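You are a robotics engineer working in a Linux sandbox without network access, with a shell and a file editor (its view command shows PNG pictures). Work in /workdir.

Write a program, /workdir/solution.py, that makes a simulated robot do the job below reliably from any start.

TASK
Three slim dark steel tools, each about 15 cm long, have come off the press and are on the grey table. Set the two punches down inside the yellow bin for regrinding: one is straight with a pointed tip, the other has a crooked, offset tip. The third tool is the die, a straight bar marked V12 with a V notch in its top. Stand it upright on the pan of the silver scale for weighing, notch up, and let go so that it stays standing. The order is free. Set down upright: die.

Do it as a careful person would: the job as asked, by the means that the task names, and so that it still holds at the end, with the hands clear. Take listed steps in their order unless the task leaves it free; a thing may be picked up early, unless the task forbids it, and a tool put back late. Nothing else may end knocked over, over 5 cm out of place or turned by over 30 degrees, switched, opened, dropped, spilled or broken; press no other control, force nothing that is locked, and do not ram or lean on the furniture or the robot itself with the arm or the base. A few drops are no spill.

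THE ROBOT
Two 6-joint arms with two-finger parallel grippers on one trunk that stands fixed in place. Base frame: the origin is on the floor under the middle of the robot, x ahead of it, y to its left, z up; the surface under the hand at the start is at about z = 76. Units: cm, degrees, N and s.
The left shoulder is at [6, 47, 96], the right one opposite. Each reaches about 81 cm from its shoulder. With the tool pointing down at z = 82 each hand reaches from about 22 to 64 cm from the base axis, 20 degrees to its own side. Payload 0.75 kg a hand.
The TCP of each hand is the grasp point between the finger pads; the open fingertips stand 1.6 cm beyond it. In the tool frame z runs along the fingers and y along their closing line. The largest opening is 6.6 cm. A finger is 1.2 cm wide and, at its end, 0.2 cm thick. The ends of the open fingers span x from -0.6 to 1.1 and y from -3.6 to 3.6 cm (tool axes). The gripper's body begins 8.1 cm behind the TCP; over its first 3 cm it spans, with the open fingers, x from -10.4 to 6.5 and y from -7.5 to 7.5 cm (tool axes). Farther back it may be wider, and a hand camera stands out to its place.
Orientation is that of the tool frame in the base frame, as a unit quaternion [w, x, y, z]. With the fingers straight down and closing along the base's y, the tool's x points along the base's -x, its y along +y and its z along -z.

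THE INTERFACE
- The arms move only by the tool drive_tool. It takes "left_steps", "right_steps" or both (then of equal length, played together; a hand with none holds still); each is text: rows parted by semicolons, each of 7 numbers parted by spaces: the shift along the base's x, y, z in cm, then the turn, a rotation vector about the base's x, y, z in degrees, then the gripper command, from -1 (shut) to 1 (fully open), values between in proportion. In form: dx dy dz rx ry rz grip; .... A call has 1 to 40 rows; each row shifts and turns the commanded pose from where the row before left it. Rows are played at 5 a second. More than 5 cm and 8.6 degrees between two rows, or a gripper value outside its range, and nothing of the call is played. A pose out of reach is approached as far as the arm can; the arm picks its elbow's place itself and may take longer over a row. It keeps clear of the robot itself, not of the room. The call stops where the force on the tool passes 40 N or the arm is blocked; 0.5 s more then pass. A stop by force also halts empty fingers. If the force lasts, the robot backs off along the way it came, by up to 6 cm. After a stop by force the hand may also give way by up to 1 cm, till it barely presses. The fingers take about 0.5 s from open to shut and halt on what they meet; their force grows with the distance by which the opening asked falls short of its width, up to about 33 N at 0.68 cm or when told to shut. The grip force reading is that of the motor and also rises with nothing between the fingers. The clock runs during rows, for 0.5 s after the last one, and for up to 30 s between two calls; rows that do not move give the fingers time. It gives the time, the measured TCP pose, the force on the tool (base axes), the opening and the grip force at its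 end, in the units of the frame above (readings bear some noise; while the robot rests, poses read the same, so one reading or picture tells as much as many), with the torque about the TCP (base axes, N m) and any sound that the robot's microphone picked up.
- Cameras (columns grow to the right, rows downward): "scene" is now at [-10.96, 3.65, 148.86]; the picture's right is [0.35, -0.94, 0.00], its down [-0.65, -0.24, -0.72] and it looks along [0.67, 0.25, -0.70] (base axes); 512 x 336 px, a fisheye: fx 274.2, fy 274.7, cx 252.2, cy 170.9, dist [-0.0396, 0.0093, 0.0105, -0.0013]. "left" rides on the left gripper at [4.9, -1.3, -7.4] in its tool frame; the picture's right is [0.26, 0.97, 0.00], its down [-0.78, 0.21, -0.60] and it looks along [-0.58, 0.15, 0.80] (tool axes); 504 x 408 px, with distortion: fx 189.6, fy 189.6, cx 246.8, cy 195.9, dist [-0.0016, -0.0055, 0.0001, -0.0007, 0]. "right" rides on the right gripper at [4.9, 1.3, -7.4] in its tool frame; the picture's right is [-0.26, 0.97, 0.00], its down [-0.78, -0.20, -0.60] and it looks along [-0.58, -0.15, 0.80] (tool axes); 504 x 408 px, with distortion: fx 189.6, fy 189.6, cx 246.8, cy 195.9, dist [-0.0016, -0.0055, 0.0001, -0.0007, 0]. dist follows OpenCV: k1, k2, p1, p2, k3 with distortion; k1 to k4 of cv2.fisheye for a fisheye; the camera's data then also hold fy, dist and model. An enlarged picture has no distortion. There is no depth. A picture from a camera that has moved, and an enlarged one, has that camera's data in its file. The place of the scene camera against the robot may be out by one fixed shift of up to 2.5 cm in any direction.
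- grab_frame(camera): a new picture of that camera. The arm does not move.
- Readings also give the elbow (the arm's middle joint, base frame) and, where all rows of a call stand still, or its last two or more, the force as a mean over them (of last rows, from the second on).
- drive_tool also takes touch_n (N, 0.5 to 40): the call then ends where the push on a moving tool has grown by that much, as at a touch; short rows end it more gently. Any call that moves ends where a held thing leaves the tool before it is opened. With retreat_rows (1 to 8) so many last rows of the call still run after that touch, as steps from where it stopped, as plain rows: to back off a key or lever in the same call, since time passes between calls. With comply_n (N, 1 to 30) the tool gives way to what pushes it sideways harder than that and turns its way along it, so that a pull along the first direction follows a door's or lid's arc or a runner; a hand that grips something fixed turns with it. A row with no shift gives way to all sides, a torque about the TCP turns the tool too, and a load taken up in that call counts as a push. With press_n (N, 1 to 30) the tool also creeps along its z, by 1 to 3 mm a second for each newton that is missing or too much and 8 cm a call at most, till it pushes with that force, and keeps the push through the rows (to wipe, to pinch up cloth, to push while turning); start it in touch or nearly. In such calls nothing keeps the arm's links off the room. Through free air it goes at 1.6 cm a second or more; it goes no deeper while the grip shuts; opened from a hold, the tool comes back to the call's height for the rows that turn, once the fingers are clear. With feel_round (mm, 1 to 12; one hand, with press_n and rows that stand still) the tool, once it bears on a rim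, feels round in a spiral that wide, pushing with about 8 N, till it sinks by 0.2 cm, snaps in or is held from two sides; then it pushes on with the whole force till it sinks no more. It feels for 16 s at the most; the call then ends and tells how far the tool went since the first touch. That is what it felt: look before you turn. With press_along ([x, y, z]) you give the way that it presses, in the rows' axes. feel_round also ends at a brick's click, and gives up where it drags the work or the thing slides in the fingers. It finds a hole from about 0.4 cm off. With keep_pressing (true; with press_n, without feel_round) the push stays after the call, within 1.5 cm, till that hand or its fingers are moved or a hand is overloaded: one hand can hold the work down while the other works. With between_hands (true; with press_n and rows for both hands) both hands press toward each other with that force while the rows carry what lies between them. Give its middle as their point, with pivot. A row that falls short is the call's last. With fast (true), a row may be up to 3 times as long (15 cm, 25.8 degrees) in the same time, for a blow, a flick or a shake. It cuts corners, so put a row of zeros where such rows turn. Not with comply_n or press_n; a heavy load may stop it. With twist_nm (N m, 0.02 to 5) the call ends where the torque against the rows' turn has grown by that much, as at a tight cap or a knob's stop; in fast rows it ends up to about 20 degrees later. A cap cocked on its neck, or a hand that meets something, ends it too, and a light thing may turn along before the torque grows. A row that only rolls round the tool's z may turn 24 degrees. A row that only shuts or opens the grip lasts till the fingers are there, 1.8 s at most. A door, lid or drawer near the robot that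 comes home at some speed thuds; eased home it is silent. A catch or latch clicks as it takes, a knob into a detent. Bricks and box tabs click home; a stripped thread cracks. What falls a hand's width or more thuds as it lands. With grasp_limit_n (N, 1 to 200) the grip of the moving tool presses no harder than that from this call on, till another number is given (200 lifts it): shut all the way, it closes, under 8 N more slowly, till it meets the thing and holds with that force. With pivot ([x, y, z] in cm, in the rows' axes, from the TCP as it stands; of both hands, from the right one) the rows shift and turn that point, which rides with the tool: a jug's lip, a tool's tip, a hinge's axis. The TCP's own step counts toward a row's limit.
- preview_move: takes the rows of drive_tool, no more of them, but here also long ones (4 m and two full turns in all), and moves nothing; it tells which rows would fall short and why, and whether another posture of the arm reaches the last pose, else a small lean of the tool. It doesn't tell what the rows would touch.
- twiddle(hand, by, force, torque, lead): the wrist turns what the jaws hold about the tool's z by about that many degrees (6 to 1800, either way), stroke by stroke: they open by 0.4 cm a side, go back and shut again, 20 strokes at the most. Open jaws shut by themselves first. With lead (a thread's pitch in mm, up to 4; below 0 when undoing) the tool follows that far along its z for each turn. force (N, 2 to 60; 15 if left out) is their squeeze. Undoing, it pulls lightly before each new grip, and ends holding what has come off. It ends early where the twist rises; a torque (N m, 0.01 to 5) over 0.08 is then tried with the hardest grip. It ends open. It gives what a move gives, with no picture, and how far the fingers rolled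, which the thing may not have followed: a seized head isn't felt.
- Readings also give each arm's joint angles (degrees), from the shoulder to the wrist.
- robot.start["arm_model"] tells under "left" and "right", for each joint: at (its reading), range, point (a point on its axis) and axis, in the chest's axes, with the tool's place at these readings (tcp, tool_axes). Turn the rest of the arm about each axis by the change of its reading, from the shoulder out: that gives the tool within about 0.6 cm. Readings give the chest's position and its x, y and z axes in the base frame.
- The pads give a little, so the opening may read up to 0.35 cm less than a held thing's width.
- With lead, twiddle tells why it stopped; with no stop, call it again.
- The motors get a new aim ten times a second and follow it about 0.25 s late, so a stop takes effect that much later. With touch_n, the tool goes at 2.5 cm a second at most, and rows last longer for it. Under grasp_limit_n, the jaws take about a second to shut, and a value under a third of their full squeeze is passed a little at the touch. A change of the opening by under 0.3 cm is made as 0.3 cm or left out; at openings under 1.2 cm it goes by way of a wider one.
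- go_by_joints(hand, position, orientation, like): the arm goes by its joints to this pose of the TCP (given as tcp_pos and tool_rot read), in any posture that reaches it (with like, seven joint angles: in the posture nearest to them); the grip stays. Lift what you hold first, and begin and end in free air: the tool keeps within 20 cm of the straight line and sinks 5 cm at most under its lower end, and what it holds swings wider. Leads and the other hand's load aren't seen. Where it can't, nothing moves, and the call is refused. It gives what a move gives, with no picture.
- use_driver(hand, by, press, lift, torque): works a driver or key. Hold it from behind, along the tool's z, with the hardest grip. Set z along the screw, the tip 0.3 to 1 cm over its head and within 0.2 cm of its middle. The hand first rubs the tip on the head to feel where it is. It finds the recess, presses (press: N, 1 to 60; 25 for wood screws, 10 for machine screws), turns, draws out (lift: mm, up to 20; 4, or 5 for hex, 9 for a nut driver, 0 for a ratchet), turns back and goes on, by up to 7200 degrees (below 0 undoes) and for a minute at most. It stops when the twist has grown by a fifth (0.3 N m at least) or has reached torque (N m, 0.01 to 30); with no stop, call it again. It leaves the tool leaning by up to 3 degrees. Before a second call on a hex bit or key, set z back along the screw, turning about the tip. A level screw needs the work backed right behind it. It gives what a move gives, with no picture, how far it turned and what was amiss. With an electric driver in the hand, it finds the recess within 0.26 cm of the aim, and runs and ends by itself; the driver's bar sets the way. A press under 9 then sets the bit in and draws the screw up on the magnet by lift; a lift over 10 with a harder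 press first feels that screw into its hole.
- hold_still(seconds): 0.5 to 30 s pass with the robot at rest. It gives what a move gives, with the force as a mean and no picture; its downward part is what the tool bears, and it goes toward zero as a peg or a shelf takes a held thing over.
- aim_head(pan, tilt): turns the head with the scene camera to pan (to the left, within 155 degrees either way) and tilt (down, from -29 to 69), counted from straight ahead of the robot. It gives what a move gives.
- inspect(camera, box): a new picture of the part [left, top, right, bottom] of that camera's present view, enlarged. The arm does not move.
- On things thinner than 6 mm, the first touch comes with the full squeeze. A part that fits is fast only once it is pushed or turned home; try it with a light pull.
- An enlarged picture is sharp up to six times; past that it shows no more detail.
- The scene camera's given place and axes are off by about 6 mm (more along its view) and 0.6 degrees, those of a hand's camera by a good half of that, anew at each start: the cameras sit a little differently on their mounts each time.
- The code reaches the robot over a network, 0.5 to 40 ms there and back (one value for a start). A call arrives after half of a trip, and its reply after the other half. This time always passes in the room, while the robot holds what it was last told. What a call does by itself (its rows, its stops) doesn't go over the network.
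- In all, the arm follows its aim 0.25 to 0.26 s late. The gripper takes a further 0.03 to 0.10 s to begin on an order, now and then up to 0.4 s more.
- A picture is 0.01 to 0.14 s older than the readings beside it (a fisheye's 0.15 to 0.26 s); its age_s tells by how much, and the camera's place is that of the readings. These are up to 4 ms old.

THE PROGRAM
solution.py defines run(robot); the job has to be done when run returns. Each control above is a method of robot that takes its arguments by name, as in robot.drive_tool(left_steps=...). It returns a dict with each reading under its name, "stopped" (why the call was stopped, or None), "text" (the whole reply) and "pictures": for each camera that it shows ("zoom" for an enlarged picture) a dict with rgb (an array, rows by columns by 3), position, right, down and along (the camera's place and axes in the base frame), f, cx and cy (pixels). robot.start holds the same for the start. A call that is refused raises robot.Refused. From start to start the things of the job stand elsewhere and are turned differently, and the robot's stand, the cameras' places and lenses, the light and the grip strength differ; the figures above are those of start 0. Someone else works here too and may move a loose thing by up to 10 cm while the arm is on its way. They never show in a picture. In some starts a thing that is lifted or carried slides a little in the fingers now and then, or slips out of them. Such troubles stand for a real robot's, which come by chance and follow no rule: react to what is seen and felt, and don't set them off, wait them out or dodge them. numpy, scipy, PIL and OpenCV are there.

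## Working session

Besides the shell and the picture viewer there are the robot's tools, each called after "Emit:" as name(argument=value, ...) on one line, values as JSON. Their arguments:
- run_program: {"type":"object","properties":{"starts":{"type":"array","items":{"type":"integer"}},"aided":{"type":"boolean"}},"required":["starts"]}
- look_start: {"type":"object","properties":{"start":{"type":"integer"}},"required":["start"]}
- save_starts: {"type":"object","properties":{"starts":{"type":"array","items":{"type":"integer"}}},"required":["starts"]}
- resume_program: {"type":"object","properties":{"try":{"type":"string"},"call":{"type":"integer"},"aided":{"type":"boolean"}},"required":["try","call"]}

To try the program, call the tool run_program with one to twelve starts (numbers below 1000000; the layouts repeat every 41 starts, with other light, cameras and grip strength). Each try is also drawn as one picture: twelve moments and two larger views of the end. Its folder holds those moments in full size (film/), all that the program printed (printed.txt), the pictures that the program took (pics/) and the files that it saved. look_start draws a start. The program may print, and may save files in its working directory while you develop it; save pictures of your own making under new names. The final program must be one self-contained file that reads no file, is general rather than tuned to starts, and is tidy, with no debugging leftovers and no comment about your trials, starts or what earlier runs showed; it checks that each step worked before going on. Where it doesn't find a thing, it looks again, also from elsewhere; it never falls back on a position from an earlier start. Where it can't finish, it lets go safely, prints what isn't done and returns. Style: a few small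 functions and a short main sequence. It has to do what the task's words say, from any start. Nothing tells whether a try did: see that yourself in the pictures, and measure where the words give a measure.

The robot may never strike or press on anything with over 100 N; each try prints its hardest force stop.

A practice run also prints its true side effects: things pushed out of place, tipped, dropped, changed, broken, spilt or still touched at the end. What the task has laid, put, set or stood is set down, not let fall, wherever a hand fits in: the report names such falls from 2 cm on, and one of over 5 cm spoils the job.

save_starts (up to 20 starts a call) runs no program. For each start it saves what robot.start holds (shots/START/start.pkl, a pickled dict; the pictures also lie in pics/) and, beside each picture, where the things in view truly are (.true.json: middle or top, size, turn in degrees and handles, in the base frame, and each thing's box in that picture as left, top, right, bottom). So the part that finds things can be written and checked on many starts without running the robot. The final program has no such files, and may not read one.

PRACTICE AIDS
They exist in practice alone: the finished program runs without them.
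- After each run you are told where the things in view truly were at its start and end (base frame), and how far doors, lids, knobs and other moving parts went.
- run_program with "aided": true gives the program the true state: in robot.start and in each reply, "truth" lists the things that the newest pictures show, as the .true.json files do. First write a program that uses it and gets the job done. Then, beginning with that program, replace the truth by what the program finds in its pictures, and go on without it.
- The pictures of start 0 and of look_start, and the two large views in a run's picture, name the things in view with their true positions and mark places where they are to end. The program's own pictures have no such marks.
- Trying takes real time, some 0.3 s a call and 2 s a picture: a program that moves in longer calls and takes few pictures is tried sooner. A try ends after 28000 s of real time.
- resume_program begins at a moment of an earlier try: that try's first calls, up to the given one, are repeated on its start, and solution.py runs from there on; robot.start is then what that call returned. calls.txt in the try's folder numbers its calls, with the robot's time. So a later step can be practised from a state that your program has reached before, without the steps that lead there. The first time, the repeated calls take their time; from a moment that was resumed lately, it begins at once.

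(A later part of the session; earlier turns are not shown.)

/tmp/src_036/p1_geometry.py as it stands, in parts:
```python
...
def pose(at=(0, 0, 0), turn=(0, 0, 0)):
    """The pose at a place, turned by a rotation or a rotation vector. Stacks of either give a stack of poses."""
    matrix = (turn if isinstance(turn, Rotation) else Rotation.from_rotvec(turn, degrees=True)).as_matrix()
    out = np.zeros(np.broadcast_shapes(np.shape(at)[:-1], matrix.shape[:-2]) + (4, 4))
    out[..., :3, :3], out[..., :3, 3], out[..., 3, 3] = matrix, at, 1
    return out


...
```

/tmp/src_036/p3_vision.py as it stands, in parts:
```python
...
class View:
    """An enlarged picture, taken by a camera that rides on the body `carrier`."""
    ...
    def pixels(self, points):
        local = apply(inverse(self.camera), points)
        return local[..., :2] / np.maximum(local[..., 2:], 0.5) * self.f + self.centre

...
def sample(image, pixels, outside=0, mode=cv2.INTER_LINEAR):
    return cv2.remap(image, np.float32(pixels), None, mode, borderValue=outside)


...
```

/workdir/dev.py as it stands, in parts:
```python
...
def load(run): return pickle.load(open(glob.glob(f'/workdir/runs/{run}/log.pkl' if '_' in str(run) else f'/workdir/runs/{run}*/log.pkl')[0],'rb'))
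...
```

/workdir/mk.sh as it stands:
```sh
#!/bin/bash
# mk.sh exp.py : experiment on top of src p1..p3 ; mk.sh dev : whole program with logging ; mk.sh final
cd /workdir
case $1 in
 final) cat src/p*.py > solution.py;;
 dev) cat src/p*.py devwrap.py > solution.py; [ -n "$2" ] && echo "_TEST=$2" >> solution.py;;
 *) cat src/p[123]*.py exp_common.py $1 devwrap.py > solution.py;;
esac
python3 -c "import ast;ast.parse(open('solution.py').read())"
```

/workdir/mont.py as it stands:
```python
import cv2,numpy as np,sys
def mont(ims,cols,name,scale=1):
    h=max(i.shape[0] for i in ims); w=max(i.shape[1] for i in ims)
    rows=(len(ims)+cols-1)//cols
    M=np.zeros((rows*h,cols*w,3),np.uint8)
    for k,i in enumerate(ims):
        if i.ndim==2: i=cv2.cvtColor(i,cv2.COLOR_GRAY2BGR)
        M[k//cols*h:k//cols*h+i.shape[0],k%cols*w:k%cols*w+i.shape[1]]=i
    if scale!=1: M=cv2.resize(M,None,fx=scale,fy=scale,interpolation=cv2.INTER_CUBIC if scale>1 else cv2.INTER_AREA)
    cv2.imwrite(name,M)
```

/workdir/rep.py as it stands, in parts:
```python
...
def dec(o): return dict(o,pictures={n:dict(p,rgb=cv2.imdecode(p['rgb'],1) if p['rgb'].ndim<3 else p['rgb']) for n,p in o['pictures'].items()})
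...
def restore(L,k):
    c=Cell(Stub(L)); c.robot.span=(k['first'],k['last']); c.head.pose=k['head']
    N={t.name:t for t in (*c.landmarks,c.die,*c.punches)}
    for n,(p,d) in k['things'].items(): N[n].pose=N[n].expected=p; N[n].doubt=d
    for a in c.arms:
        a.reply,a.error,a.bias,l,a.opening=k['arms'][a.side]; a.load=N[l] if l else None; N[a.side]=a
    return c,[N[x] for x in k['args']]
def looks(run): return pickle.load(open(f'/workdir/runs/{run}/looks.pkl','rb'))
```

```bash
cd /workdir; ./mk.sh final; cp solution.py /tmp/final_039.py; rm -rf /tmp/src_039; cp -r src /tmp/src_039; ls; ls -d */ | head -30; ls tries 2>/dev/null | tail -30; cat devwrap.py; cat rep.py; cat ev.sh
```

```text
dev.py
devwrap.py
e1.py
e2.py
e3.py
edit.py
ev.sh
exp_common.py
lib0.py
mk.sh
mont.py
ortho.py
pics
rep.py
rr.sh
runs
shots
solution.py
src
start0
t1.py
t10.py
t11.py
t12.py
t13.py
t14.py
t15.py
t16.py
t17.py
t18.py
t19.py
t2.py
t20.py
t21.py
t22.py
t23.py
t24.py
t25.py
t26.py
t27.py
t28.py
t29.py
t3.py
t30.py
t31.py
t32.py
t33.py
t34.py
t35.py
t36.py
t37.py
t38.py
t39.py
t4.py
t40.py
t41.py
t42.py
t43.py
t44.py
t45.py
t46.py
t47.py
t48.py
t49.py
t5.py
t50.py
t51.py
t52.py
t53.py
t6.py
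t7.py
t8.py
t9.py
t_overlay.py
tab.py
v
pics/
runs/
shots/
src/
start0/
v/


import pickle as _pickle, time as _time, traceback as _tb, os as _os
_D={'looks':[],'truth':{},'n':0,'k':0,'t':0}
_out=open('dbg.txt','w')
def _p(*a): print('[%3d %5.1f]'%(_D['n'],_D['t']),*a,file=_out,flush=True)
_print=print
_N={'bin':'parts bin','die':'bending die','scale':'parts scale pan'}
# test harness: opens the fingers in the middle of a carry. key = rounded true bin place -> {thing: (phase, row)}
_DROPS={}
def _drop(k):
    plan=_D.get('drop')
    if not plan: return k
    h='left' if 'left_steps' in k else 'right'; rows=[r.split() for r in k[h+'_steps'].split(';')]
    if plan[0]>=len(rows): plan[0]-=len(rows); return k
    n=plan[0]; _D['drop']=None; _p('DROP on purpose')
    rows=rows[:n]+[rows[n][:6]+['1']]+[['0']*6+['1']]*2+[['0']*6+['-1']]*5
    return dict(k,**{h+'_steps':';'.join(' '.join(r) for r in rows[-40:])})
class _Log:
    def __init__(s,robot): s._r=robot; s._L=[('start',{},robot.start)]; s.start=robot.start; s.Refused=robot.Refused
    def __getattr__(s,name):
        f=getattr(s._r,name)
        def call(**k):
            if name=='drive_tool': k=_drop(k)
            o=f(**k); _D['n']+=1; _D['t']=o.get('time_s',_D['t'])
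            for t in o.get('truth') or []: _D['truth'][t['name']]=t
            c=dict(o); c['pictures']={n:dict(p,rgb=cv2.imencode('.png',p['rgb'])[1]) for n,p in (o.get('pictures') or {}).items()}
            s._L.append((name,k,c))
            if name=='drive_tool':
                h='left' if 'left_steps' in k else 'right'; rows=np.array([r.split() for r in k[h+'_steps'].split(';')],float)
                _p('   ',h[0],len(rows),'d',np.round(rows[:,:6].sum(0),1),'at',np.round(o[h+'_tcp_pos'],1),'q',np.round(o[h+'_joint angles'])[[3,4,5,6]],'F',np.round(o[h+'_ft_force']),'w',o[h+'_grip_width'],o[h+'_grip_force'],('STOP '+o['stopped'][:90]) if o['stopped'] else '',[l for l in o['text'].split('\n') if 'sound' in l or 'heard' in l] or '')
            return o
        return call
def _show(sights,tag):
    ims={}
    for view,t in sights:
        if t.pose is None: continue
        key=(round(view.f,2),tuple(np.round(view.mount[:3,2],4)),id(view.carrier))
        if key not in ims:
            im=np.clip(view.rgb[...,::-1]*1.7,0,255).astype(np.uint8); im[view.hidden>0,2]=80; ims[key]=im
        P,N,off,cl=edge_offsets(view,t,4.)
        for q,o,c in zip(view.pixels(P),off,cl): cv2.circle(ims[key],tuple(np.int32(q*16)),16,(0,255,0) if c>.4 and abs(o)<1.5 else (0,0,255),-1,cv2.LINE_AA,4)
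    M=np.zeros((512,512*len(ims),3),np.uint8)
    for i,im in enumerate(ims.values()): M[:im.shape[0],512*i:512*i+im.shape[1]]=im
    if ims: cv2.imwrite('o%03d_%s.jpg'%(_D['n'],tag),M,[1,88])
def _desc(t):
    if t.pose is None: return t.name+' none'
    T=_D['truth'].get(_N.get(t.name,t.name),{}); c=T.get('centre') or T.get('top')
    s='%s at %s az %.0f lean %.1f low %.2f'%(t.name,np.round(t.pose[:3,3],1),bearing(t.pose[:3,1 if t.stands else 0]),np.degrees(np.arccos(min(1,abs(t.pose[2,0])))),t.corners[:,2].min())
    if t.stands: s+=' ax %s'%np.round(np.degrees(t.pose[:2,0]),1)
    return s+' | TRUE %s yaw %s tilt %s low %s'%(c,T.get('yaw'),T.get('tilt'),(T.get('foot_top_z') or [0])[0])
_fit,_best=fit,best_fit
def fit(sights,reach,bodies=None):
    _fit(sights,reach,bodies); _D['sights']=sights
def best_fit(thing,trials,reach,support=None):
    S=_best(thing,trials,reach,support); _D['score']=match(S); _D['trials']=trials; return S
def _wrap(name):
    f=getattr(Cell,name)
    def g(self,*a):
        if name.startswith('look') : _D['looks'].append(dict(name=name,args=[getattr(x,'side',None) or x.name for x in a],first=_D['n']+1,head=self.head.pose,things={t.name:(t.pose,t.doubt) for t in (*self.landmarks,self.die,*self.punches)},arms={x.side:({k:v for k,v in x.reply.items() if k!='pictures'},x.error,x.bias,x.load and x.load.name,x.opening) for x in self.arms}))
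        t0=_time.process_time(); r=f(self,*a)
        if name.startswith('look'): _D['looks'][-1].update(last=_D['n'],truth=dict(_D['truth']))
        pass; arms=[x for x in a if isinstance(x,Arm)]; things=[x for x in a if isinstance(x,Thing)] or [arms[0].load if name=='look_at_load' else self.bin]
        S=_D.get('sights',[]); t=things[0]
        if name=='orient':
            _p('  orient',' '.join('%.2f'%match([s]) for s in S),'head',np.round(step_between(self.head_as_read,self.head.pose),1),*[np.round(step_between(x.read,x.pose),1) for x in arms])
            if len(arms)==2 and not arms[0].load and not arms[1].load: _show(S,name)
            return r
        if name=='search_for':
            _p(name,r,'%.2f'%_D['score'],_desc(t),'%.1fs'%(_time.process_time()-t0)); return r
        if name=='look_in_bin':
            _p(name,len(self.covered)/4,'shown %.2f'%r); v=self.hand_view(self.bin,arms[0]); im=np.clip(v.rgb[...,::-1]*1.4,0,255).astype(np.uint8)
            for q in v.pixels(apply(self.bin.pose,self.covered)): cv2.circle(im,tuple(np.int32(q)),0,(0,0,255),-1)
            cv2.imwrite('o%03d_%s.jpg'%(_D['n'],name),im); return r
        _p(name,r if not isinstance(r,float) else '%.2f'%r,'%.2f'%_D['score'],[round(float(match([s])),2) for s in S if s[1] is t and t.pose is not None],_desc(t),*[np.round(step_between(x.read,x.pose),1) for x in arms],'%.1fs'%(_time.process_time()-t0))
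        _show([s for s in S if s[1] is t]+[s for s in S if s[0].carrier is not self.head and s[1] is not t],name)
        return r
    setattr(Cell,name,g)
for _n in ('orient','search_for','look_at','look_at_load','look_in_bin'): _wrap(_n)
def _trace(name):
    f=globals()[name]
    def g(*a,**k):
        _p('>>',name,*[getattr(x,'side',None) or getattr(x,'name','') for x in a])
        if name in ('lay_in_bin','stand_on_pan') and _DROPS.get(a[1].load.name): _D['drop']=[_DROPS[a[1].load.name].pop(0)]
        try: return f(*a,**k)
        except Trouble as e: _p('!! TROUBLE',e); raise
    globals()[name]=g
for _n in ('pick','lay_in_bin','stand_on_pan','carry_to_pan','let_go','put_back','punch_in_bin','die_on_pan','swing_plumb','rake'):
    if _n in globals(): _trace(_n)
_carry=carry_to_pan
def carry_to_pan(cell,arm,helper):
    if _DROPS.get('swing'):
        a=_DROPS['swing'].pop(0); a=(22+abs(a)%10)*(1 if a%2 else -1); _p('SWING on purpose',a); here=arm.pose
        arm.follow([here@pose(turn=[0,a,0])],1.0)
        for limit in (9,200): arm.drive(np.zeros((8,6)),grasp_limit_n=limit)
        arm.follow([here],1.0)
    return _carry(cell,arm,helper)
_plan=plan_laying
def plan_laying(cell,arm,punch,held,near=None,freedom=1.0):
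    r=_plan(cell,arm,punch,held,near,freedom)
    if freedom<0.3:
        laid=r[1]@r[3]
        _p('   plan cost %.1f mid %.1f gap %.2f sink %.1f walls %.1f'%(r[0],laid[2,3]-TABLE,apply(laid,punch.shape.corners)[:,2].min()-TABLE-BIN_FLOOR,r[2][2,3]-r[1][2,3],clearance(apply(r[1][None],hand_points(arm,RELEASE_OPENING)),blocks(cell))[0]))
    return r
_run=run
def run(robot):
    if robot.start['time_s']>1:
        _s=dict(_pickle.load(open('/workdir/shots/147/start.pkl','rb')),**{k:v for k,v in robot.hold_still(seconds=0.5).items() if k!='pictures'})
        _s['pictures']={c:robot.grab_frame(camera=c)['pictures'][c] for c in ('scene','left','right')}
        class _R:
            start=_s; Refused=robot.Refused
            def __getattr__(s,n): return getattr(_robot,n)
        _robot,robot=robot,_R()
    L=_Log(robot)
    np.set_printoptions(precision=2,suppress=True,linewidth=170)
    _r=np.random.default_rng(int(abs(robot.start['left_tcp_pos'][0])*1e4+robot.start['pictures']['scene']['f']*100))
    for _name,(_lo,_hi) in globals().get('_TEST',{}).items(): _DROPS[_name]=[int(_r.integers(_lo,_hi))]
    _p('drops',_DROPS)
    try: _run(L)
    finally: _p('cpu',_time.process_time()); _pickle.dump(L._L,open('log.pkl','wb')); _pickle.dump(_D['looks'],open('looks.pkl','wb'))
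from dev import *
def dec(o): return dict(o,pictures={n:dict(p,rgb=cv2.imdecode(p['rgb'],1) if p['rgb'].ndim<3 else p['rgb']) for n,p in o['pictures'].items()})
class Stub:
    """serves recorded pictures between calls first..last, nearest box first"""
    def __init__(s,L): s.L=L; s.start=L[0][2]; s.span=(1,len(L))
    def aim_head(s,**k): pass
    def grab_frame(s,**k): return dec([o for n,_,o in s.L if n=='grab_frame'][0])
    def inspect(s,camera,box):
        c=[(np.abs(np.subtract(k['box'],box)).sum(),i) for i,(n,k,o) in enumerate(s.L) if n=='inspect' and k['camera']==camera and s.span[0]<=i<=s.span[1]]
        if not c: c=[(-i,i) for i,(n,k,o) in enumerate(s.L) if n=='inspect' and k['camera']==camera and i<=s.span[1]]
        return dec(s.L[min(c)[1]][2])
def truth_at(L,n):
    T={}
    for _,_,o in L[:n+1]:
        for t in o.get('truth') or []: T[t['name']]=t
    return T
def at_call(L,n,last):
    c=Cell(Stub(L)); c.robot.span=(n+1,last)
    for a in c.arms: a.reply=L[n][2]
    return c
def restore(L,k):
    c=Cell(Stub(L)); c.robot.span=(k['first'],k['last']); c.head.pose=k['head']
    N={t.name:t for t in (*c.landmarks,c.die,*c.punches)}
    for n,(p,d) in k['things'].items(): N[n].pose=N[n].expected=p; N[n].doubt=d
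    for a in c.arms:
        a.reply,a.error,a.bias,l,a.opening=k['arms'][a.side]; a.load=N[l] if l else None; N[a.side]=a
    return c,[N[x] for x in k['args']]
def looks(run): return pickle.load(open(f'/workdir/runs/{run}/looks.pkl','rb'))
#!/bin/bash
# ev.sh run [from to] : event lines of a run's dbg.txt
grep -v '  orient' runs/$1/dbg.txt | grep -v '^\[.*\]     [lr] ' | awk -v a=${2:-0} -v b=${3:-99999} '{n=substr($0,2)+0} n>=a&&n<=b' | sed 's/ [0-9.]*s$//; s/  */ /g' | cut -c1-${W:-190}
```

```bash
cd /workdir; ls runs | tail -22; W=170 ./ev.sh 039_start186 | head -70
```

```text
032_start137
032_start138
032_start139
032_start141
032_start143
032_start144
032_start145
032_start146
032_start147
032_start148
033_start147
035_start147
036_start147
037_start147
038_start147
039_start103
039_start137
039_start144
039_start147
039_start152
039_start186
040_start186
[ 0 0.0] drops {'swing': [21]}
[ 12 8.3] search_for True 0.71 bin at [32. 10.7 76. ] az -9 lean 90.0 low 76.00 | TRUE [31.4, 9.3, 82.2] yaw 81.0 tilt 0 low 76.0
[ 13 8.3] search_for True 0.87 scale at [64.2 -9.4 76. ] az -0 lean 90.0 low 77.30 | TRUE [64.8, -10.0, 77.8] yaw -90.0 tilt None low 0
[ 27 8.3] search_for True 0.86 die at [ 29.6 -21.4 83.5] az 57 lean 0.0 low 76.00 ax [-0. 0.] | TRUE [29.6, -21.7, 83.5] yaw 146.0 tilt 0 low 76.0
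[ 29 8.3] search_for True 0.66 straight punch at [36.3 36.4 76.7] az 90 lean 90.0 low 76.00 | TRUE [36.0, 36.0, 76.7] yaw -90.0 tilt 90 low 76.0
[ 31 8.3] search_for True 0.73 offset punch at [31.3 -8.7 76.7] az -90 lean 90.0 low 76.00 | TRUE [31.5, -9.0, 76.7] yaw -171.0 tilt 90 low 76.0
[ 31 8.3] >> pick right die 
[ 38 37.2] look_at True 0.85 [0.85] die at [ 29.8 -22.8 83.5] az 56 lean 0.0 low 76.00 ax [-0. 0.] | TRUE [29.6, -21.7, 83.5] yaw 146.0 tilt 0 low 76.0 [-0.1 0.4 0.7 0.6 
[ 43 40.6] look_at True 0.84 [0.84] die at [ 29.8 -23. 83.5] az 57 lean 0.0 low 76.00 ax [-0. 0.] | TRUE [29.6, -21.7, 83.5] yaw 146.0 tilt 0 low 76.0 [-0. 0.1 0.5 0. -3.
[ 47 48.5] >> stand_on_pan right
[ 47 48.5] >> swing_plumb right
[ 47 48.5] SWING on purpose 23
[ 50 54.6] !! TROUBLE the die left the fingers
[ 50 54.6] >> die_on_pan die
[ 67 65.1] search_for False 0.58 die none
[105 103.9] search_for False 0.37 die none
[140 117.2] search_for False 0.55 die none
[172 131.4] search_for False 0.32 die none
[193 149.3] search_for False 0.28 die none
[205 161.1] search_for False 0.35 die none
[230 179.8] search_for False 0.29 die none
[259 192.3] search_for False 0.28 die none
[296 208.3] search_for False 0.35 die none
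[330 226.3] search_for False 0.10 die none
[367 245.3] search_for False 0.40 die none
[384 273.9] search_for False 0.56 die none
[422 313.0] search_for False 0.38 die none
[459 332.2] search_for False 0.40 die none
[466 353.2] search_for True 0.45 die at [ 21.4 -24.3 83.5] az -91 lean 0.0 low 76.00 ax [-0. 0.] | TRUE [24.2, -17.8, 76.8] yaw 0.0 tilt 92 low 75.8
[467 362.1] >> pick right die 
[474 373.5] look_at False 0.20 [] die none [ 0. -0.1 -0.1 -3.9 -0.6 -1.2]
[474 373.5] !! TROUBLE the die is not where it was
[474 373.5] >> die_on_pan die
[490 385.4] search_for False 0.59 die none
[527 424.6] search_for False 0.34 die none
[564 438.9] search_for False 0.65 die none
[599 455.9] search_for False 0.27 die none
[616 469.8] search_for False 0.26 die none
[630 478.4] search_for False 0.33 die none
[653 495.0] search_for False 0.24 die none
[683 502.9] search_for False 0.29 die none
[720 516.2] search_for False 0.35 die none
[754 530.6] search_for False 0.25 die none
[791 543.7] search_for False 0.39 die none
[808 566.4] search_for False 0.55 die none
[846 605.3] search_for False 0.35 die none
[883 619.4] search_for False 0.38 die none
[920 635.6] search_for False 0.26 die none
[939 650.4] search_for False 0.27 die none
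[951 659.2] search_for False 0.35 die none
[977 675.6] search_for False 0.29 die none
[1008 683.9] search_for False 0.34 die none
[1044 696.9] search_for False 0.35 die none
[1079 710.6] search_for False 0.11 die none
[1116 723.2] search_for False 0.30 die none
[1117 736.2] >> pick left straight punch 
[1123 745.3] look_at True 0.83 [0.69, 0.83] straight punch at [35.7 35.5 76.7] az 90 lean 90.0 low 76.00 | TRUE [36.0, 36.0, 76.7] yaw -90.0 tilt 90 low 76.0 [ 0.3 0.1 0.
[1128 748.4] look_at True 0.80 [0.6, 0.8] straight punch at [35.7 35.6 76.7] az 90 lean 90.0 low 76.00 | TRUE [36.0, 36.0, 76.7] yaw -90.0 tilt 90 low 76.0 [ 0.1 -0. 0.1 
[1134 754.8] look_at True 0.73 [0.64, 0.73] straight punch at [35.7 35.6 76.7] az 90 lean 90.0 low 76.00 | TRUE [36.0, 36.0, 76.7] yaw -90.0 tilt 90 low 76.0 [ 0. -0. 0. 
[1136 759.3] >> lay_in_bin left
[1143 779.0] look_at_load 0.39 0.34 [0.33, 0.37] straight punch at [33.5 8.8 97.9] az -4 lean 5.1 low 90.05 | TRUE [34.7, 8.2, 98.2] yaw -30.0 tilt 5 low 90.3 [-0.2 -0.1 
[1149 784.5] look_at_load 0.64 0.65 [0.64, 0.0] straight punch at [36.1 7.2 87.1] az -11 lean 25.8 low 79.77 | TRUE [35.8, 7.2, 87.3] yaw -18.0 tilt 25 low 79.8 [-0.1 -0.
[1149 784.5] plan cost 5.9 mid 5.6 gap 0.02 sink 4.6 walls 1.5
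[1154 792.0] look_at_load 0.74 0.60 [0.79, 0.4] straight punch at [33.8 7.8 81.7] az -19 lean 57.0 low 76.80 | TRUE [33.5, 7.9, 81.4] yaw -20.0 tilt 56 low 76.4 [-0. -0. 
[1154 792.0] >> let_go left 
[1157 798.0] >> punch_in_bin straight punch
[1163 809.6] look_in_bin 30.0 shown 1.00
[1163 809.6] >> pick right offset punch 
[1171 835.5] look_at True 0.78 [0.65, 0.78] offset punch at [31.3 -9.3 76.7] az -90 lean 90.0 low 76.00 | TRUE [31.5, -9.0, 76.7] yaw -171.0 tilt 90 low 76.0 [-0.2 0. 0.4
[1176 838.5] look_at True 0.78 [0.68, 0.78] offset punch at [31.5 -9.2 76.7] az -90 lean 90.0 low 76.00 | TRUE [31.5, -9.0, 76.7] yaw -171.0 tilt 90 low 76.0 [-0.1 0. 0.5
```

```bash
cd /workdir; W=170 ./ev.sh 039_start103 | head -60; W=170 ./ev.sh 039_start152 | head -60
```

```text
[ 0 0.0] drops {'swing': [37]}
[ 12 9.7] search_for True 0.80 bin at [40.3 4.6 76. ] az 85 lean 90.0 low 76.00 | TRUE [40.1, 7.2, 82.2] yaw 174.0 tilt 0 low 76.0
[ 13 9.7] search_for True 0.87 scale at [ 68.7 -17.7 76. ] az 0 lean 90.0 low 77.30 | TRUE [69.8, -15.0, 77.8] yaw -90.0 tilt None low 0
[ 27 9.7] search_for True 0.70 die at [ 49.4 -21.6 83.5] az -1 lean 0.0 low 76.00 ax [-0. 0.] | TRUE [48.8, -21.2, 83.5] yaw -90.0 tilt 0 low 76.0
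[ 29 9.7] search_for True 0.69 straight punch at [41.2 31.1 76.8] az 90 lean 90.0 low 76.00 | TRUE [41.0, 31.0, 76.7] yaw -90.0 tilt 90 low 76.0
[ 31 9.7] search_for True 0.68 offset punch at [ 37. -13.9 76.7] az -89 lean 90.0 low 76.00 | TRUE [36.5, -14.0, 76.7] yaw -171.0 tilt 90 low 76.0
[ 31 9.7] >> pick right die 
[ 38 35.0] look_at True 0.66 [0.82, 0.66] die at [ 49.1 -21.5 83.5] az -2 lean 0.0 low 76.00 ax [-0. 0.] | TRUE [48.8, -21.2, 83.5] yaw -90.0 tilt 0 low 76.0 [ 0.1 0.1 0.
[ 43 37.8] look_at True 0.83 [0.83] die at [ 49. -21.7 83.5] az -5 lean 0.0 low 76.00 ax [0. 0.] | TRUE [48.8, -21.2, 83.5] yaw -90.0 tilt 0 low 76.0 [ 0.1 0. 0.6 -3.5 -1
[ 47 45.5] >> stand_on_pan right
[ 47 45.5] >> swing_plumb right
[ 47 45.5] SWING on purpose 29
[ 51 54.8] >> carry_to_pan right left
[ 62 66.8] look_at_load 0.85 0.68 [0.81, 0.7, 0.77] die at [ 67.3 -16.2 85.2] az 25 lean 10.1 low 77.68 ax [-8. -6.] | TRUE [67.0, -15.6, 85.3] yaw -60.0 tilt 10 low 77.6
[ 68 71.6] look_at_load 0.80 0.73 [0.79, 0.61, 0.75] die at [ 68.1 -15.7 85.3] az 24 lean 4.4 low 77.75 ax [-3.5 -2.7] | TRUE [67.7, -15.2, 85.3] yaw -61.0 tilt 5 low 77.
[ 74 75.0] look_at_load 0.79 0.73 [0.8, 0.61, 0.73] die at [ 68. -15.8 85.3] az 24 lean 5.5 low 77.72 ax [-4.6 -3. ] | TRUE [67.5, -15.3, 85.3] yaw -62.0 tilt 6 low 77.7 
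[ 80 78.6] look_at_load 0.80 0.73 [0.79, 0.62, 0.74] die at [ 67.9 -15.9 85.2] az 24 lean 7.3 low 77.69 ax [-6.3 -3.6] | TRUE [67.3, -15.4, 85.3] yaw -62.0 tilt 8 low 77.
[ 86 83.0] look_at_load 0.78 0.70 [0.67, 0.69, 0.74] die at [ 67.5 -16. 85.2] az 24 lean 10.2 low 77.69 ax [-8.9 -4.8] | TRUE [67.0, -15.6, 85.3] yaw -62.0 tilt 11 low 77
[ 92 88.3] look_at_load 0.81 0.75 [0.68, 0.79, 0.73] die at [ 66.8 -16.2 85.2] az 28 lean 14.2 low 77.79 ax [-12.6 -6.2] | TRUE [66.5, -15.8, 85.2] yaw -62.0 tilt 14 low 
[ 92 88.3] >> swing_plumb right
[ 99 95.3] look_at_load 0.86 0.83 [0.79, 0.77] die at [ 68.4 -15.7 85.3] az 25 lean 5.4 low 77.75 ax [-4.1 -3.5] | TRUE [67.7, -15.4, 85.3] yaw -59.0 tilt 6 low 77.7 [-0.
[107 103.5] look_at_load 0.86 0.84 [0.81, 0.74] die at [ 69.1 -16.3 85.6] az 21 lean 9.8 low 78.10 ax [-8.8 -4.3] | TRUE [68.3, -15.8, 85.6] yaw -64.0 tilt 10 low 77.9 [-
[115 111.7] look_at_load 0.85 0.83 [0.79, 0.75] die at [ 68.9 -15.4 86.7] az 41 lean 13.8 low 79.24 ax [ -7.9 -11.2] | TRUE [68.0, -14.9, 86.8] yaw -43.0 tilt 14 low 79.0
[123 119.6] look_at_load 0.84 0.80 [0.79, 0.72] die at [ 69.4 -15.2 85.6] az 40 lean 16.2 low 78.19 ax [ -9.9 -12.6] | TRUE [68.4, -14.6, 85.7] yaw -44.0 tilt 17 low 77.9
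[123 119.6] >> carry_to_pan right left
[134 123.9] look_at_load 0.76 0.65 [0.74, 0.57, 0.73] die at [ 68.3 -17.7 93.7] az 19 lean 7.3 low 86.16 ax [-7.2 1.2] | TRUE [68.0, -17.2, 93.7] yaw -67.0 tilt 7 low 86.
[140 129.2] look_at_load 0.76 0.66 [0.67, 0.63, 0.76] die at [ 65.9 -17.2 87.5] az 19 lean 6.9 low 79.99 ax [-6.6 -1.9] | TRUE [65.6, -16.6, 87.6] yaw -67.0 tilt 7 low 79
[146 133.0] look_at_load 0.80 0.76 [0.68, 0.72, 0.77] die at [ 63.9 -17.6 86. ] az 22 lean 7.4 low 78.46 ax [-6.9 -2.6] | TRUE [63.8, -17.1, 86.0] yaw -68.0 tilt 7 low 78
[146 133.0] >> swing_plumb right
[153 141.0] look_at_load 0.81 0.76 [0.74, 0.77] die at [ 69.6 -16. 88.2] az 17 lean 14.1 low 80.77 ax [-13.2 -4.7] | TRUE [69.1, -15.6, 88.3] yaw -68.0 tilt 14 low 80.5 [
[155 147.8] !! TROUBLE the die left the fingers
[155 147.8] !! TROUBLE the die left the fingers
[155 147.8] >> die_on_pan die
[172 158.1] search_for True 0.74 die at [ 65.1 -22.2 78.5] az -129 lean 90.0 low 77.80 | TRUE [64.5, -22.0, 78.5] yaw 68.0 tilt 90 low 77.8
[172 158.1] >> die_on_pan die
[184 158.1] search_for True 0.76 die at [ 65.2 -22.1 78.5] az -129 lean 90.0 low 77.80 | TRUE [64.5, -22.0, 78.5] yaw 68.0 tilt 90 low 77.8
[184 158.1] >> die_on_pan die
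[196 158.1] search_for True 0.75 die at [ 65.3 -22.1 78.5] az -129 lean 90.0 low 77.80 | TRUE [64.5, -22.0, 78.5] yaw 68.0 tilt 90 low 77.8
[196 158.1] >> die_on_pan die
[208 158.1] search_for True 0.75 die at [ 65.3 -22.1 78.5] az -129 lean 90.0 low 77.80 | TRUE [64.5, -22.0, 78.5] yaw 68.0 tilt 90 low 77.8
[208 158.1] >> die_on_pan die
[220 158.1] search_for True 0.75 die at [ 65.3 -22.1 78.5] az -129 lean 90.0 low 77.80 | TRUE [64.5, -22.0, 78.5] yaw 68.0 tilt 90 low 77.8
[220 158.1] >> die_on_pan die
[232 158.1] search_for True 0.75 die at [ 65.3 -22.1 78.5] az -129 lean 90.0 low 77.80 | TRUE [64.5, -22.0, 78.5] yaw 68.0 tilt 90 low 77.8
[232 158.1] >> die_on_pan die
[244 158.1] search_for True 0.75 die at [ 65.3 -22.1 78.5] az -129 lean 90.0 low 77.80 | TRUE [64.5, -22.0, 78.5] yaw 68.0 tilt 90 low 77.8
[244 158.1] >> die_on_pan die
[256 158.1] search_for True 0.75 die at [ 65.3 -22.1 78.5] az -129 lean 90.0 low 77.80 | TRUE [64.5, -22.0, 78.5] yaw 68.0 tilt 90 low 77.8
[256 158.1] >> pick left straight punch 
[263 277.3] look_at True 0.76 [0.51, 0.75] straight punch at [41. 31. 76.7] az 91 lean 90.0 low 76.00 | TRUE [41.0, 31.0, 76.7] yaw -90.0 tilt 90 low 76.0 [ 0.1 0.1 -0.3 
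[268 280.4] look_at True 0.79 [0.64, 0.79] straight punch at [40.8 30.8 76.7] az 91 lean 90.0 low 76.00 | TRUE [41.0, 31.0, 76.7] yaw -90.0 tilt 90 low 76.0 [ 0.1 0. -0.3
[274 287.6] look_at True 0.71 [0.61, 0.71] straight punch at [40.7 30.6 76.7] az 90 lean 90.0 low 76.00 | TRUE [41.0, 31.0, 76.7] yaw -90.0 tilt 90 low 76.0 [ 0. -0. -0.3
[276 292.2] >> lay_in_bin left
[282 302.3] look_at_load 0.76 0.75 [0.67, 0.72] straight punch at [ 40. 5.2 100.5] az 103 lean 42.5 low 94.29 | TRUE [40.4, 5.6, 100.7] yaw -62.0 tilt 43 low 94.3 [ 0.1 0
[288 309.9] look_at_load 0.79 0.79 [0.76, 0.66] straight punch at [37.9 6.9 83.7] az 87 lean 55.6 low 78.66 | TRUE [38.5, 7.3, 83.7] yaw -94.0 tilt 57 low 78.8 [-0.1 -0.1
[288 309.9] plan cost 4.0 mid 3.9 gap 0.01 sink 2.2 walls 1.4
[293 315.0] look_at_load 0.56 0.55 [0.55, 0.37] straight punch at [38.2 7.6 79.9] az 88 lean 68.7 low 76.32 | TRUE [38.6, 8.0, 79.8] yaw -94.0 tilt 70 low 76.4 [ 0. -0. -
[293 315.0] >> let_go left 
[296 321.0] >> punch_in_bin straight punch
[301 326.9] look_in_bin 29.5 shown 1.00
[ 0 0.0] drops {'swing': [29]}
[ 12 10.2] search_for True 0.80 bin at [35. 7.9 76. ] az -24 lean 90.0 low 76.00 | TRUE [35.5, 8.4, 82.2] yaw 66.0 tilt 0 low 76.0
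[ 13 10.2] search_for True 0.83 scale at [ 63.2 -15.8 76. ] az 0 lean 90.0 low 77.30 | TRUE [64.8, -15.0, 77.8] yaw -90.0 tilt None low 0
[ 27 10.2] search_for True 0.79 die at [ 45. -12.1 83.5] az -104 lean 0.0 low 76.00 ax [-0. 0.] | TRUE [45.0, -11.8, 83.5] yaw 168.0 tilt 0 low 76.0
[ 29 10.2] search_for True 0.64 straight punch at [35.9 31. 76.8] az 90 lean 90.0 low 76.00 | TRUE [36.0, 31.0, 76.7] yaw -90.0 tilt 90 low 76.0
[ 31 10.2] search_for True 0.62 offset punch at [ 31.4 -14.3 76.8] az -90 lean 90.0 low 76.00 | TRUE [31.5, -14.0, 76.7] yaw -171.0 tilt 90 low 76.0
[ 31 10.2] >> pick right die 
[ 38 37.5] look_at True 0.80 [0.53, 0.8] die at [ 45.2 -12.4 83.5] az -105 lean 0.0 low 76.00 ax [-0. 0.] | TRUE [45.0, -11.8, 83.5] yaw 168.0 tilt 0 low 76.0 [-0. 0.1 -0
[ 43 40.5] look_at True 0.82 [0.61, 0.79] die at [ 45.3 -12.5 83.5] az -106 lean 0.0 low 76.00 ax [-0. 0.] | TRUE [45.0, -11.8, 83.5] yaw 168.0 tilt 0 low 76.0 [-0. 0. -0
[ 47 48.2] >> stand_on_pan right
[ 47 48.2] >> swing_plumb right
[ 47 48.2] SWING on purpose 31
[ 51 58.1] >> carry_to_pan right left
[ 52 60.6] !! TROUBLE the die left the fingers
[ 52 60.6] !! TROUBLE the die left the fingers
[ 52 60.6] >> die_on_pan die
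[ 69 70.3] search_for True 0.61 die at [ 49.8 -18.3 76.8] az -36 lean 90.0 low 76.00 | TRUE [49.0, -18.2, 78.0] yaw 180.0 tilt 81 low 75.8
[ 69 70.3] >> pick right die 
[ 76 112.8] look_at False 0.50 [] die none [-0.1 -0.2 -0.6 0.7 0.4 -1.2]
[ 76 112.8] !! TROUBLE the die is not where it was
[ 76 112.8] >> die_on_pan die
[ 92 123.7] search_for False 0.54 die none
[130 162.2] search_for False 0.41 die none
[166 177.6] search_for False 0.50 die none
[180 195.3] search_for False 0.32 die none
[206 207.0] search_for False 0.31 die none
[224 223.7] search_for True 0.25 die at [ 48.4 -18.2 77.3] az -42 lean 79.6 low 75.21 | TRUE [48.8, -17.9, 77.9] yaw -180.0 tilt 82 low 75.8
[225 238.3] >> pick right die 
[231 246.1] look_at True 0.63 [0.42, 0.62] die at [ 48. -17.9 77.5] az -41 lean 80.5 low 75.51 | TRUE [48.8, -17.9, 77.9] yaw -180.0 tilt 82 low 75.8 [ 0.1 -0.3 0.1 -0.9 
[236 249.2] look_at False 0.24 [] die none [ 0.1 0.6 -0.8 0. -0.4 -0.9]
[236 249.2] !! TROUBLE the die is not where it was
[236 249.2] >> die_on_pan die
[252 260.9] search_for True 0.57 die at [ 49. -18.5 76.7] az -39 lean 90.0 low 76.00 | TRUE [48.8, -17.9, 77.9] yaw -180.0 tilt 82 low 75.8
[252 260.9] >> pick right die 
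[259 303.5] look_at False 0.17 [] die none [ 0.2 -0.2 0.4 -0.4 -0.3 -1. ]
[259 303.5] !! TROUBLE the die is not where it was
[259 303.5] >> die_on_pan die
[275 314.4] search_for False 0.53 die none
[312 353.5] search_for False 0.28 die none
[349 372.7] search_for False 0.54 die none
[361 392.0] search_for False 0.27 die none
[385 404.3] search_for False 0.30 die none
[403 421.6] search_for True 0.18 die at [ 48.5 -18.2 76.7] az -39 lean 90.0 low 76.00 | TRUE [48.8, -17.9, 77.9] yaw -180.0 tilt 82 low 75.8
[404 438.6] >> pick right die 
[410 446.6] look_at True 0.59 [0.51, 0.59] die at [ 48. -18.1 76.7] az -39 lean 90.0 low 76.00 | TRUE [48.8, -17.9, 77.9] yaw -180.0 tilt 82 low 75.8 [ 0.2 -0.2 -0.2 -2. 
[415 450.2] look_at False 0.58 [] die none [ 0. -0.2 -0.6 -1.6 0.6 -1. ]
[415 450.2] !! TROUBLE the die is not where it was
[415 450.2] >> die_on_pan die
[431 461.6] search_for True 0.57 die at [75.8 -7.9 82. ] az 177 lean 53.8 low 76.99 | TRUE [48.8, -17.9, 77.9] yaw -180.0 tilt 82 low 75.8
[431 461.6] >> die_on_pan die
[443 461.6] search_for False 0.54 die none
[481 531.1] search_for False 0.36 die none
[518 547.1] search_for False 0.52 die none
[532 562.6] search_for False 0.21 die none
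[559 572.4] search_for False 0.31 die none
[580 584.1] search_for True 0.17 die at [ 48.4 -18.1 76.7] az -39 lean 90.0 low 76.00 | TRUE [48.8, -17.9, 77.9] yaw -180.0 tilt 82 low 75.8
[581 596.7] >> pick right die 
[587 603.9] look_at False 0.59 [] die none [ 0.2 -0.3 -0.3 -0.9 1. -1.1]
[587 603.9] !! TROUBLE the die is not where it was
[587 603.9] >> die_on_pan die
```

View /workdir/start0/pics/000_scene.png

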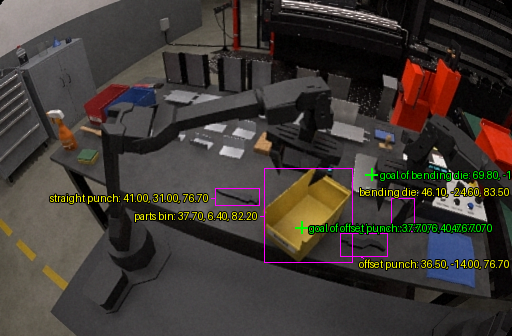

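```bash
cd /workdir; ls runs/039_start186 | grep -v '^o[0-9]' | head -20; ls runs/039_start186/film | head -20; cat dev.py | head -60; cat edit.py
```

```text
calls.txt
dbg.txt
film
film.png
log.pkl
looks.pkl
pics
printed.txt
solution.py
00_0s.png
01_44s.png
02_112s.png
03_180s.png
04_252s.png
05_385s.png
06_549s.png
07_785s.png
08_1051s.png
09_1323s.png
10_1559s.png
11_1767s.png
import glob,pickle,json,time
for _f in sorted(glob.glob('/workdir/src/p*.py')): exec(compile(open(_f).read(),_f,'exec'))
from mont import mont
np.set_printoptions(precision=2,suppress=True,linewidth=170)
def load(run): return pickle.load(open(glob.glob(f'/workdir/runs/{run}/log.pkl' if '_' in str(run) else f'/workdir/runs/{run}*/log.pkl')[0],'rb'))
def read_pose(o,h):
    q=o[h+'_tool_rot']; return pose(o[h+'_tcp_pos'],Rotation.from_quat([*q[1:],q[0]]))
def undist(p):
    if p.get('dist') is None: return p
    K=np.array([[p['f'],0,p['cx']],[0,p['fy'],p['cy']],[0,0,1]])
    return dict(p,rgb=cv2.undistort(p['rgb'],K,np.array(p['dist'],float)))
def show(view,things,gain=1.6,s=1):
    im=np.clip(view.rgb[...,::-1]*gain,0,255).astype(np.uint8); im[view.hidden>0,2]=90
    im=cv2.resize(im,None,fx=s,fy=s,interpolation=cv2.INTER_CUBIC)
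    for t in things:
        P,N,off,cl=edge_offsets(view,t,4.)
        for q,o,c in zip((view.pixels(P)+.5)*s-.5,off,cl):
            cv2.circle(im,tuple(np.int32(q*16)),14,(0,255,0) if c>.4 and abs(o)<1.5 else (0,0,255),-1,cv2.LINE_AA,4)
    return im
def true_pose(t):
    n=t['name']; c=t.get('centre')
    if n=='straight punch': return STRAIGHT,pose([*c[:2],76.75],[0,0,90])
    if n=='offset punch': return OFFSET,pose([*c[:2],76.75],[0,0,-90])
    if n=='bending die': return DIE,pose(c,[0,0,t['yaw']])@pose(turn=[0,-90,0])
    if n=='parts bin': return BIN,pose([*c[:2],76],[0,0,t['yaw']-90])
    if n=='parts scale pan': return SCALE,pose([t['top'][0]-1.8,t['top'][1],76])
def sub(p,pairs):
    s=open(p).read()
    for a,b in pairs:
        assert s.count(a)==1,(p,a,s.count(a))
        s=s.replace(a,b)
    open(p,'w').write(s)
def between(p,a,b,new):
    s=open(p).read(); i=s.index(a); j=s.index(b,i) if b else len(s); open(p,'w').write(s[:i]+new+s[j:])
```

```bash
cd /workdir; export OMP_NUM_THREADS=1; cat > v/top.py <<'E'
import sys; sys.path.insert(0,'/workdir')
from rep import *
out=[]
for run in sys.argv[1:]:
    L=load(run); K=looks(run); c,_=restore(L,K[0])
    xs=np.arange(85,12,-0.15); ys=np.arange(20,-60,-0.15)
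    P=np.stack(np.meshgrid(xs,ys,[76.],indexing='ij'),-1)[:,:,0]
    im=np.zeros((len(xs),len(ys),3),np.float32); best=np.full(P.shape[:2],1e9)
    for n,k,o in L[:12]:
        if n=='inspect' and k['camera']=='scene':
            p=dec(o)['pictures']['zoom']; v=View(p,c.head,c.head_as_read); px=v.pixels(P.reshape(-1,3)).reshape(*P.shape[:2],2)
            d=abs(px-np.array(v.rgb.shape[1::-1])/2).max(-1); m=(d<best)&(d<min(v.rgb.shape[:2])/2)
            im[m]=sample(v.rgb,px)[m]; best[m]=d[m]
    im=np.clip(im[...,::-1]*1.7,0,255).astype(np.uint8).copy()
    s=c.scale.pose[:3,3]
    for dx in range(-45,1,5):
        for dy in range(-25,21,5):
            q=(int((20-(s[1]+dy))/.15),int((85-(s[0]+dx))/.15)); cv2.circle(im,q,2 if dx%15 or dy else 4,(0,255,0),-1)
    cv2.putText(im,run+str(np.round(s[:2])),(5,15),0,.5,(255,255,255)); out.append(im)
cv2.imwrite('v/a.png',np.hstack(out))
E
python3 v/top.py 039_start186 039_start103 039_start152
```

```text
(no output)
```

View /workdir/v/a.png

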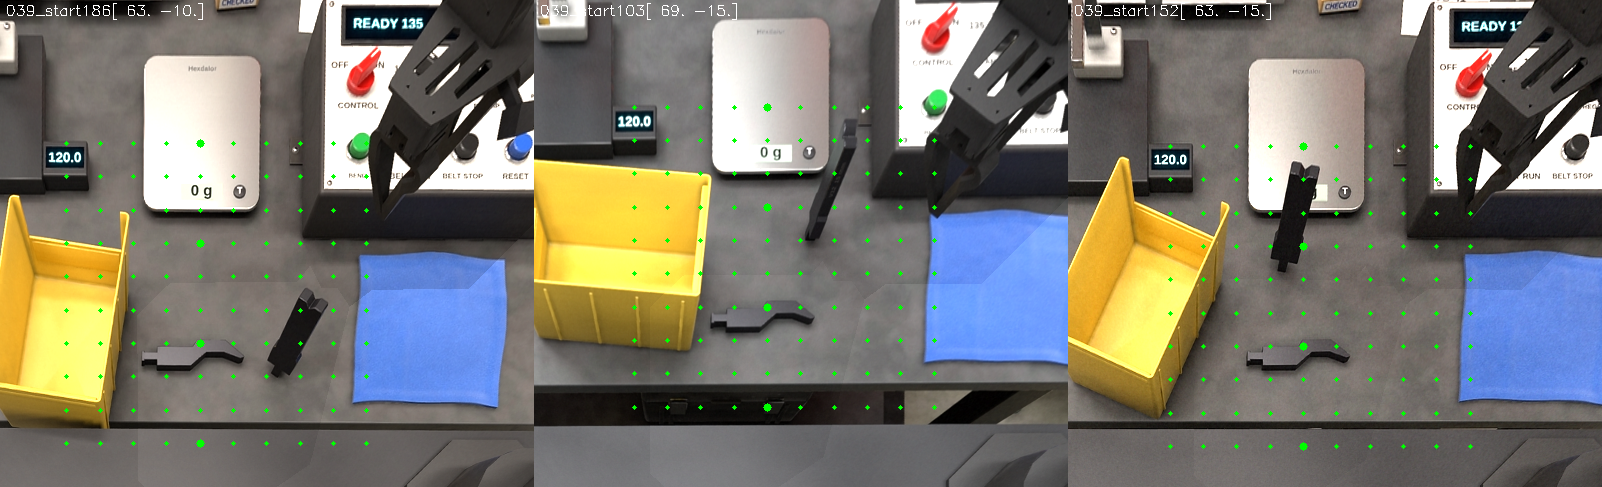

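```bash
cd /workdir; W=200 ./ev.sh 036_start147 | head -12; W=200 ./ev.sh 040_start186 | head -30; sed -n 45,53p runs/039_start186/calls.txt | cut -c1-100; sed -n 152,158p runs/039_start103/calls.txt | cut -c1-100;  sed -n 50,55p runs/039_start152/calls.txt | cut -c1-100
```

```text
[ 0 0.0] drops {}
[ 10 78.4] search_for True 0.72 bin at [37.6 3.1 76. ] az -169 lean 90.0 low 76.00 | TRUE [38.0, 4.7, 82.2] yaw -79.0 tilt 0 low 76.0
[ 11 78.4] search_for True 0.86 scale at [ 63.4 -16.9 76. ] az 0 lean 90.0 low 77.30 | TRUE [64.8, -15.0, 77.8] yaw -90.0 tilt None low 0
[ 25 78.4] search_for True 0.75 die at [ 22.6 -28.2 80.5] az 168 lean 54.9 low 75.64 | TRUE [23.3, -28.3, 81.0] yaw 81.0 tilt 53 low 74.9
[ 27 78.4] search_for True 0.72 straight punch at [34.8 32.1 76.7] az 90 lean 90.0 low 76.00 | TRUE [36.0, 31.0, 76.7] yaw -90.0 tilt 90 low 76.0
[ 29 78.4] search_for True 0.72 offset punch at [ 30.5 -13. 76.8] az -89 lean 90.0 low 76.00 | TRUE [31.5, -14.0, 76.7] yaw -171.0 tilt 90 low 76.0
[ 29 78.4] >> pick right die 
[ 36 132.7] look_at True 0.55 [0.55] die at [ 23.1 -27.5 80.5] az 167 lean 56.0 low 75.68 | TRUE [23.3, -28.3, 81.0] yaw 81.0 tilt 54 low 74.9 [ 0. -0.1 0. 0.8 -0.7 -0.5]
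[ 41 135.8] look_at True 0.62 [0.61, 0.62] die at [ 22.7 -27.9 79.9] az 167 lean 54.8 low 74.94 | TRUE [23.3, -28.3, 81.0] yaw 81.0 tilt 54 low 74.9 [-0. -0. -0.5 -1.6 -0.6 1.6]
[ 46 154.7] !! TROUBLE the right hand does not get down
[ 46 154.7] >> pick right die 
[ 52 157.2] look_at True 0.60 [0.53, 0.6] die at [ 22.9 -27.8 79.8] az 168 lean 55.6 low 74.98 | TRUE [23.3, -28.3, 81.0] yaw 81.0 tilt 54 low 74.9 [ 0. -0.1 -0.4 -1.7 -0.9 1.4]
45 44.8 s drive_tool
46 46.3 s drive_tool
47 48.5 s drive_tool
48 50.8 s drive_tool
49 52.5 s drive_tool
50 54.6 s drive_tool
51 56.0 s drive_tool
52 60.4 s drive_tool
53 65.1 s drive_tool
152 141.2 s inspect
153 141.7 s inspect
154 143.9 s drive_tool
155 147.8 s drive_tool
156 149.2 s drive_tool
157 154.6 s drive_tool
158 158.1 s drive_tool
50 55.2 s drive_tool
51 58.1 s drive_tool
52 60.6 s drive_tool
53 62.0 s drive_tool
54 65.7 s drive_tool
55 70.3 s drive_toolgrep: runs/040_start186/dbg.txt: No such file or directory
```

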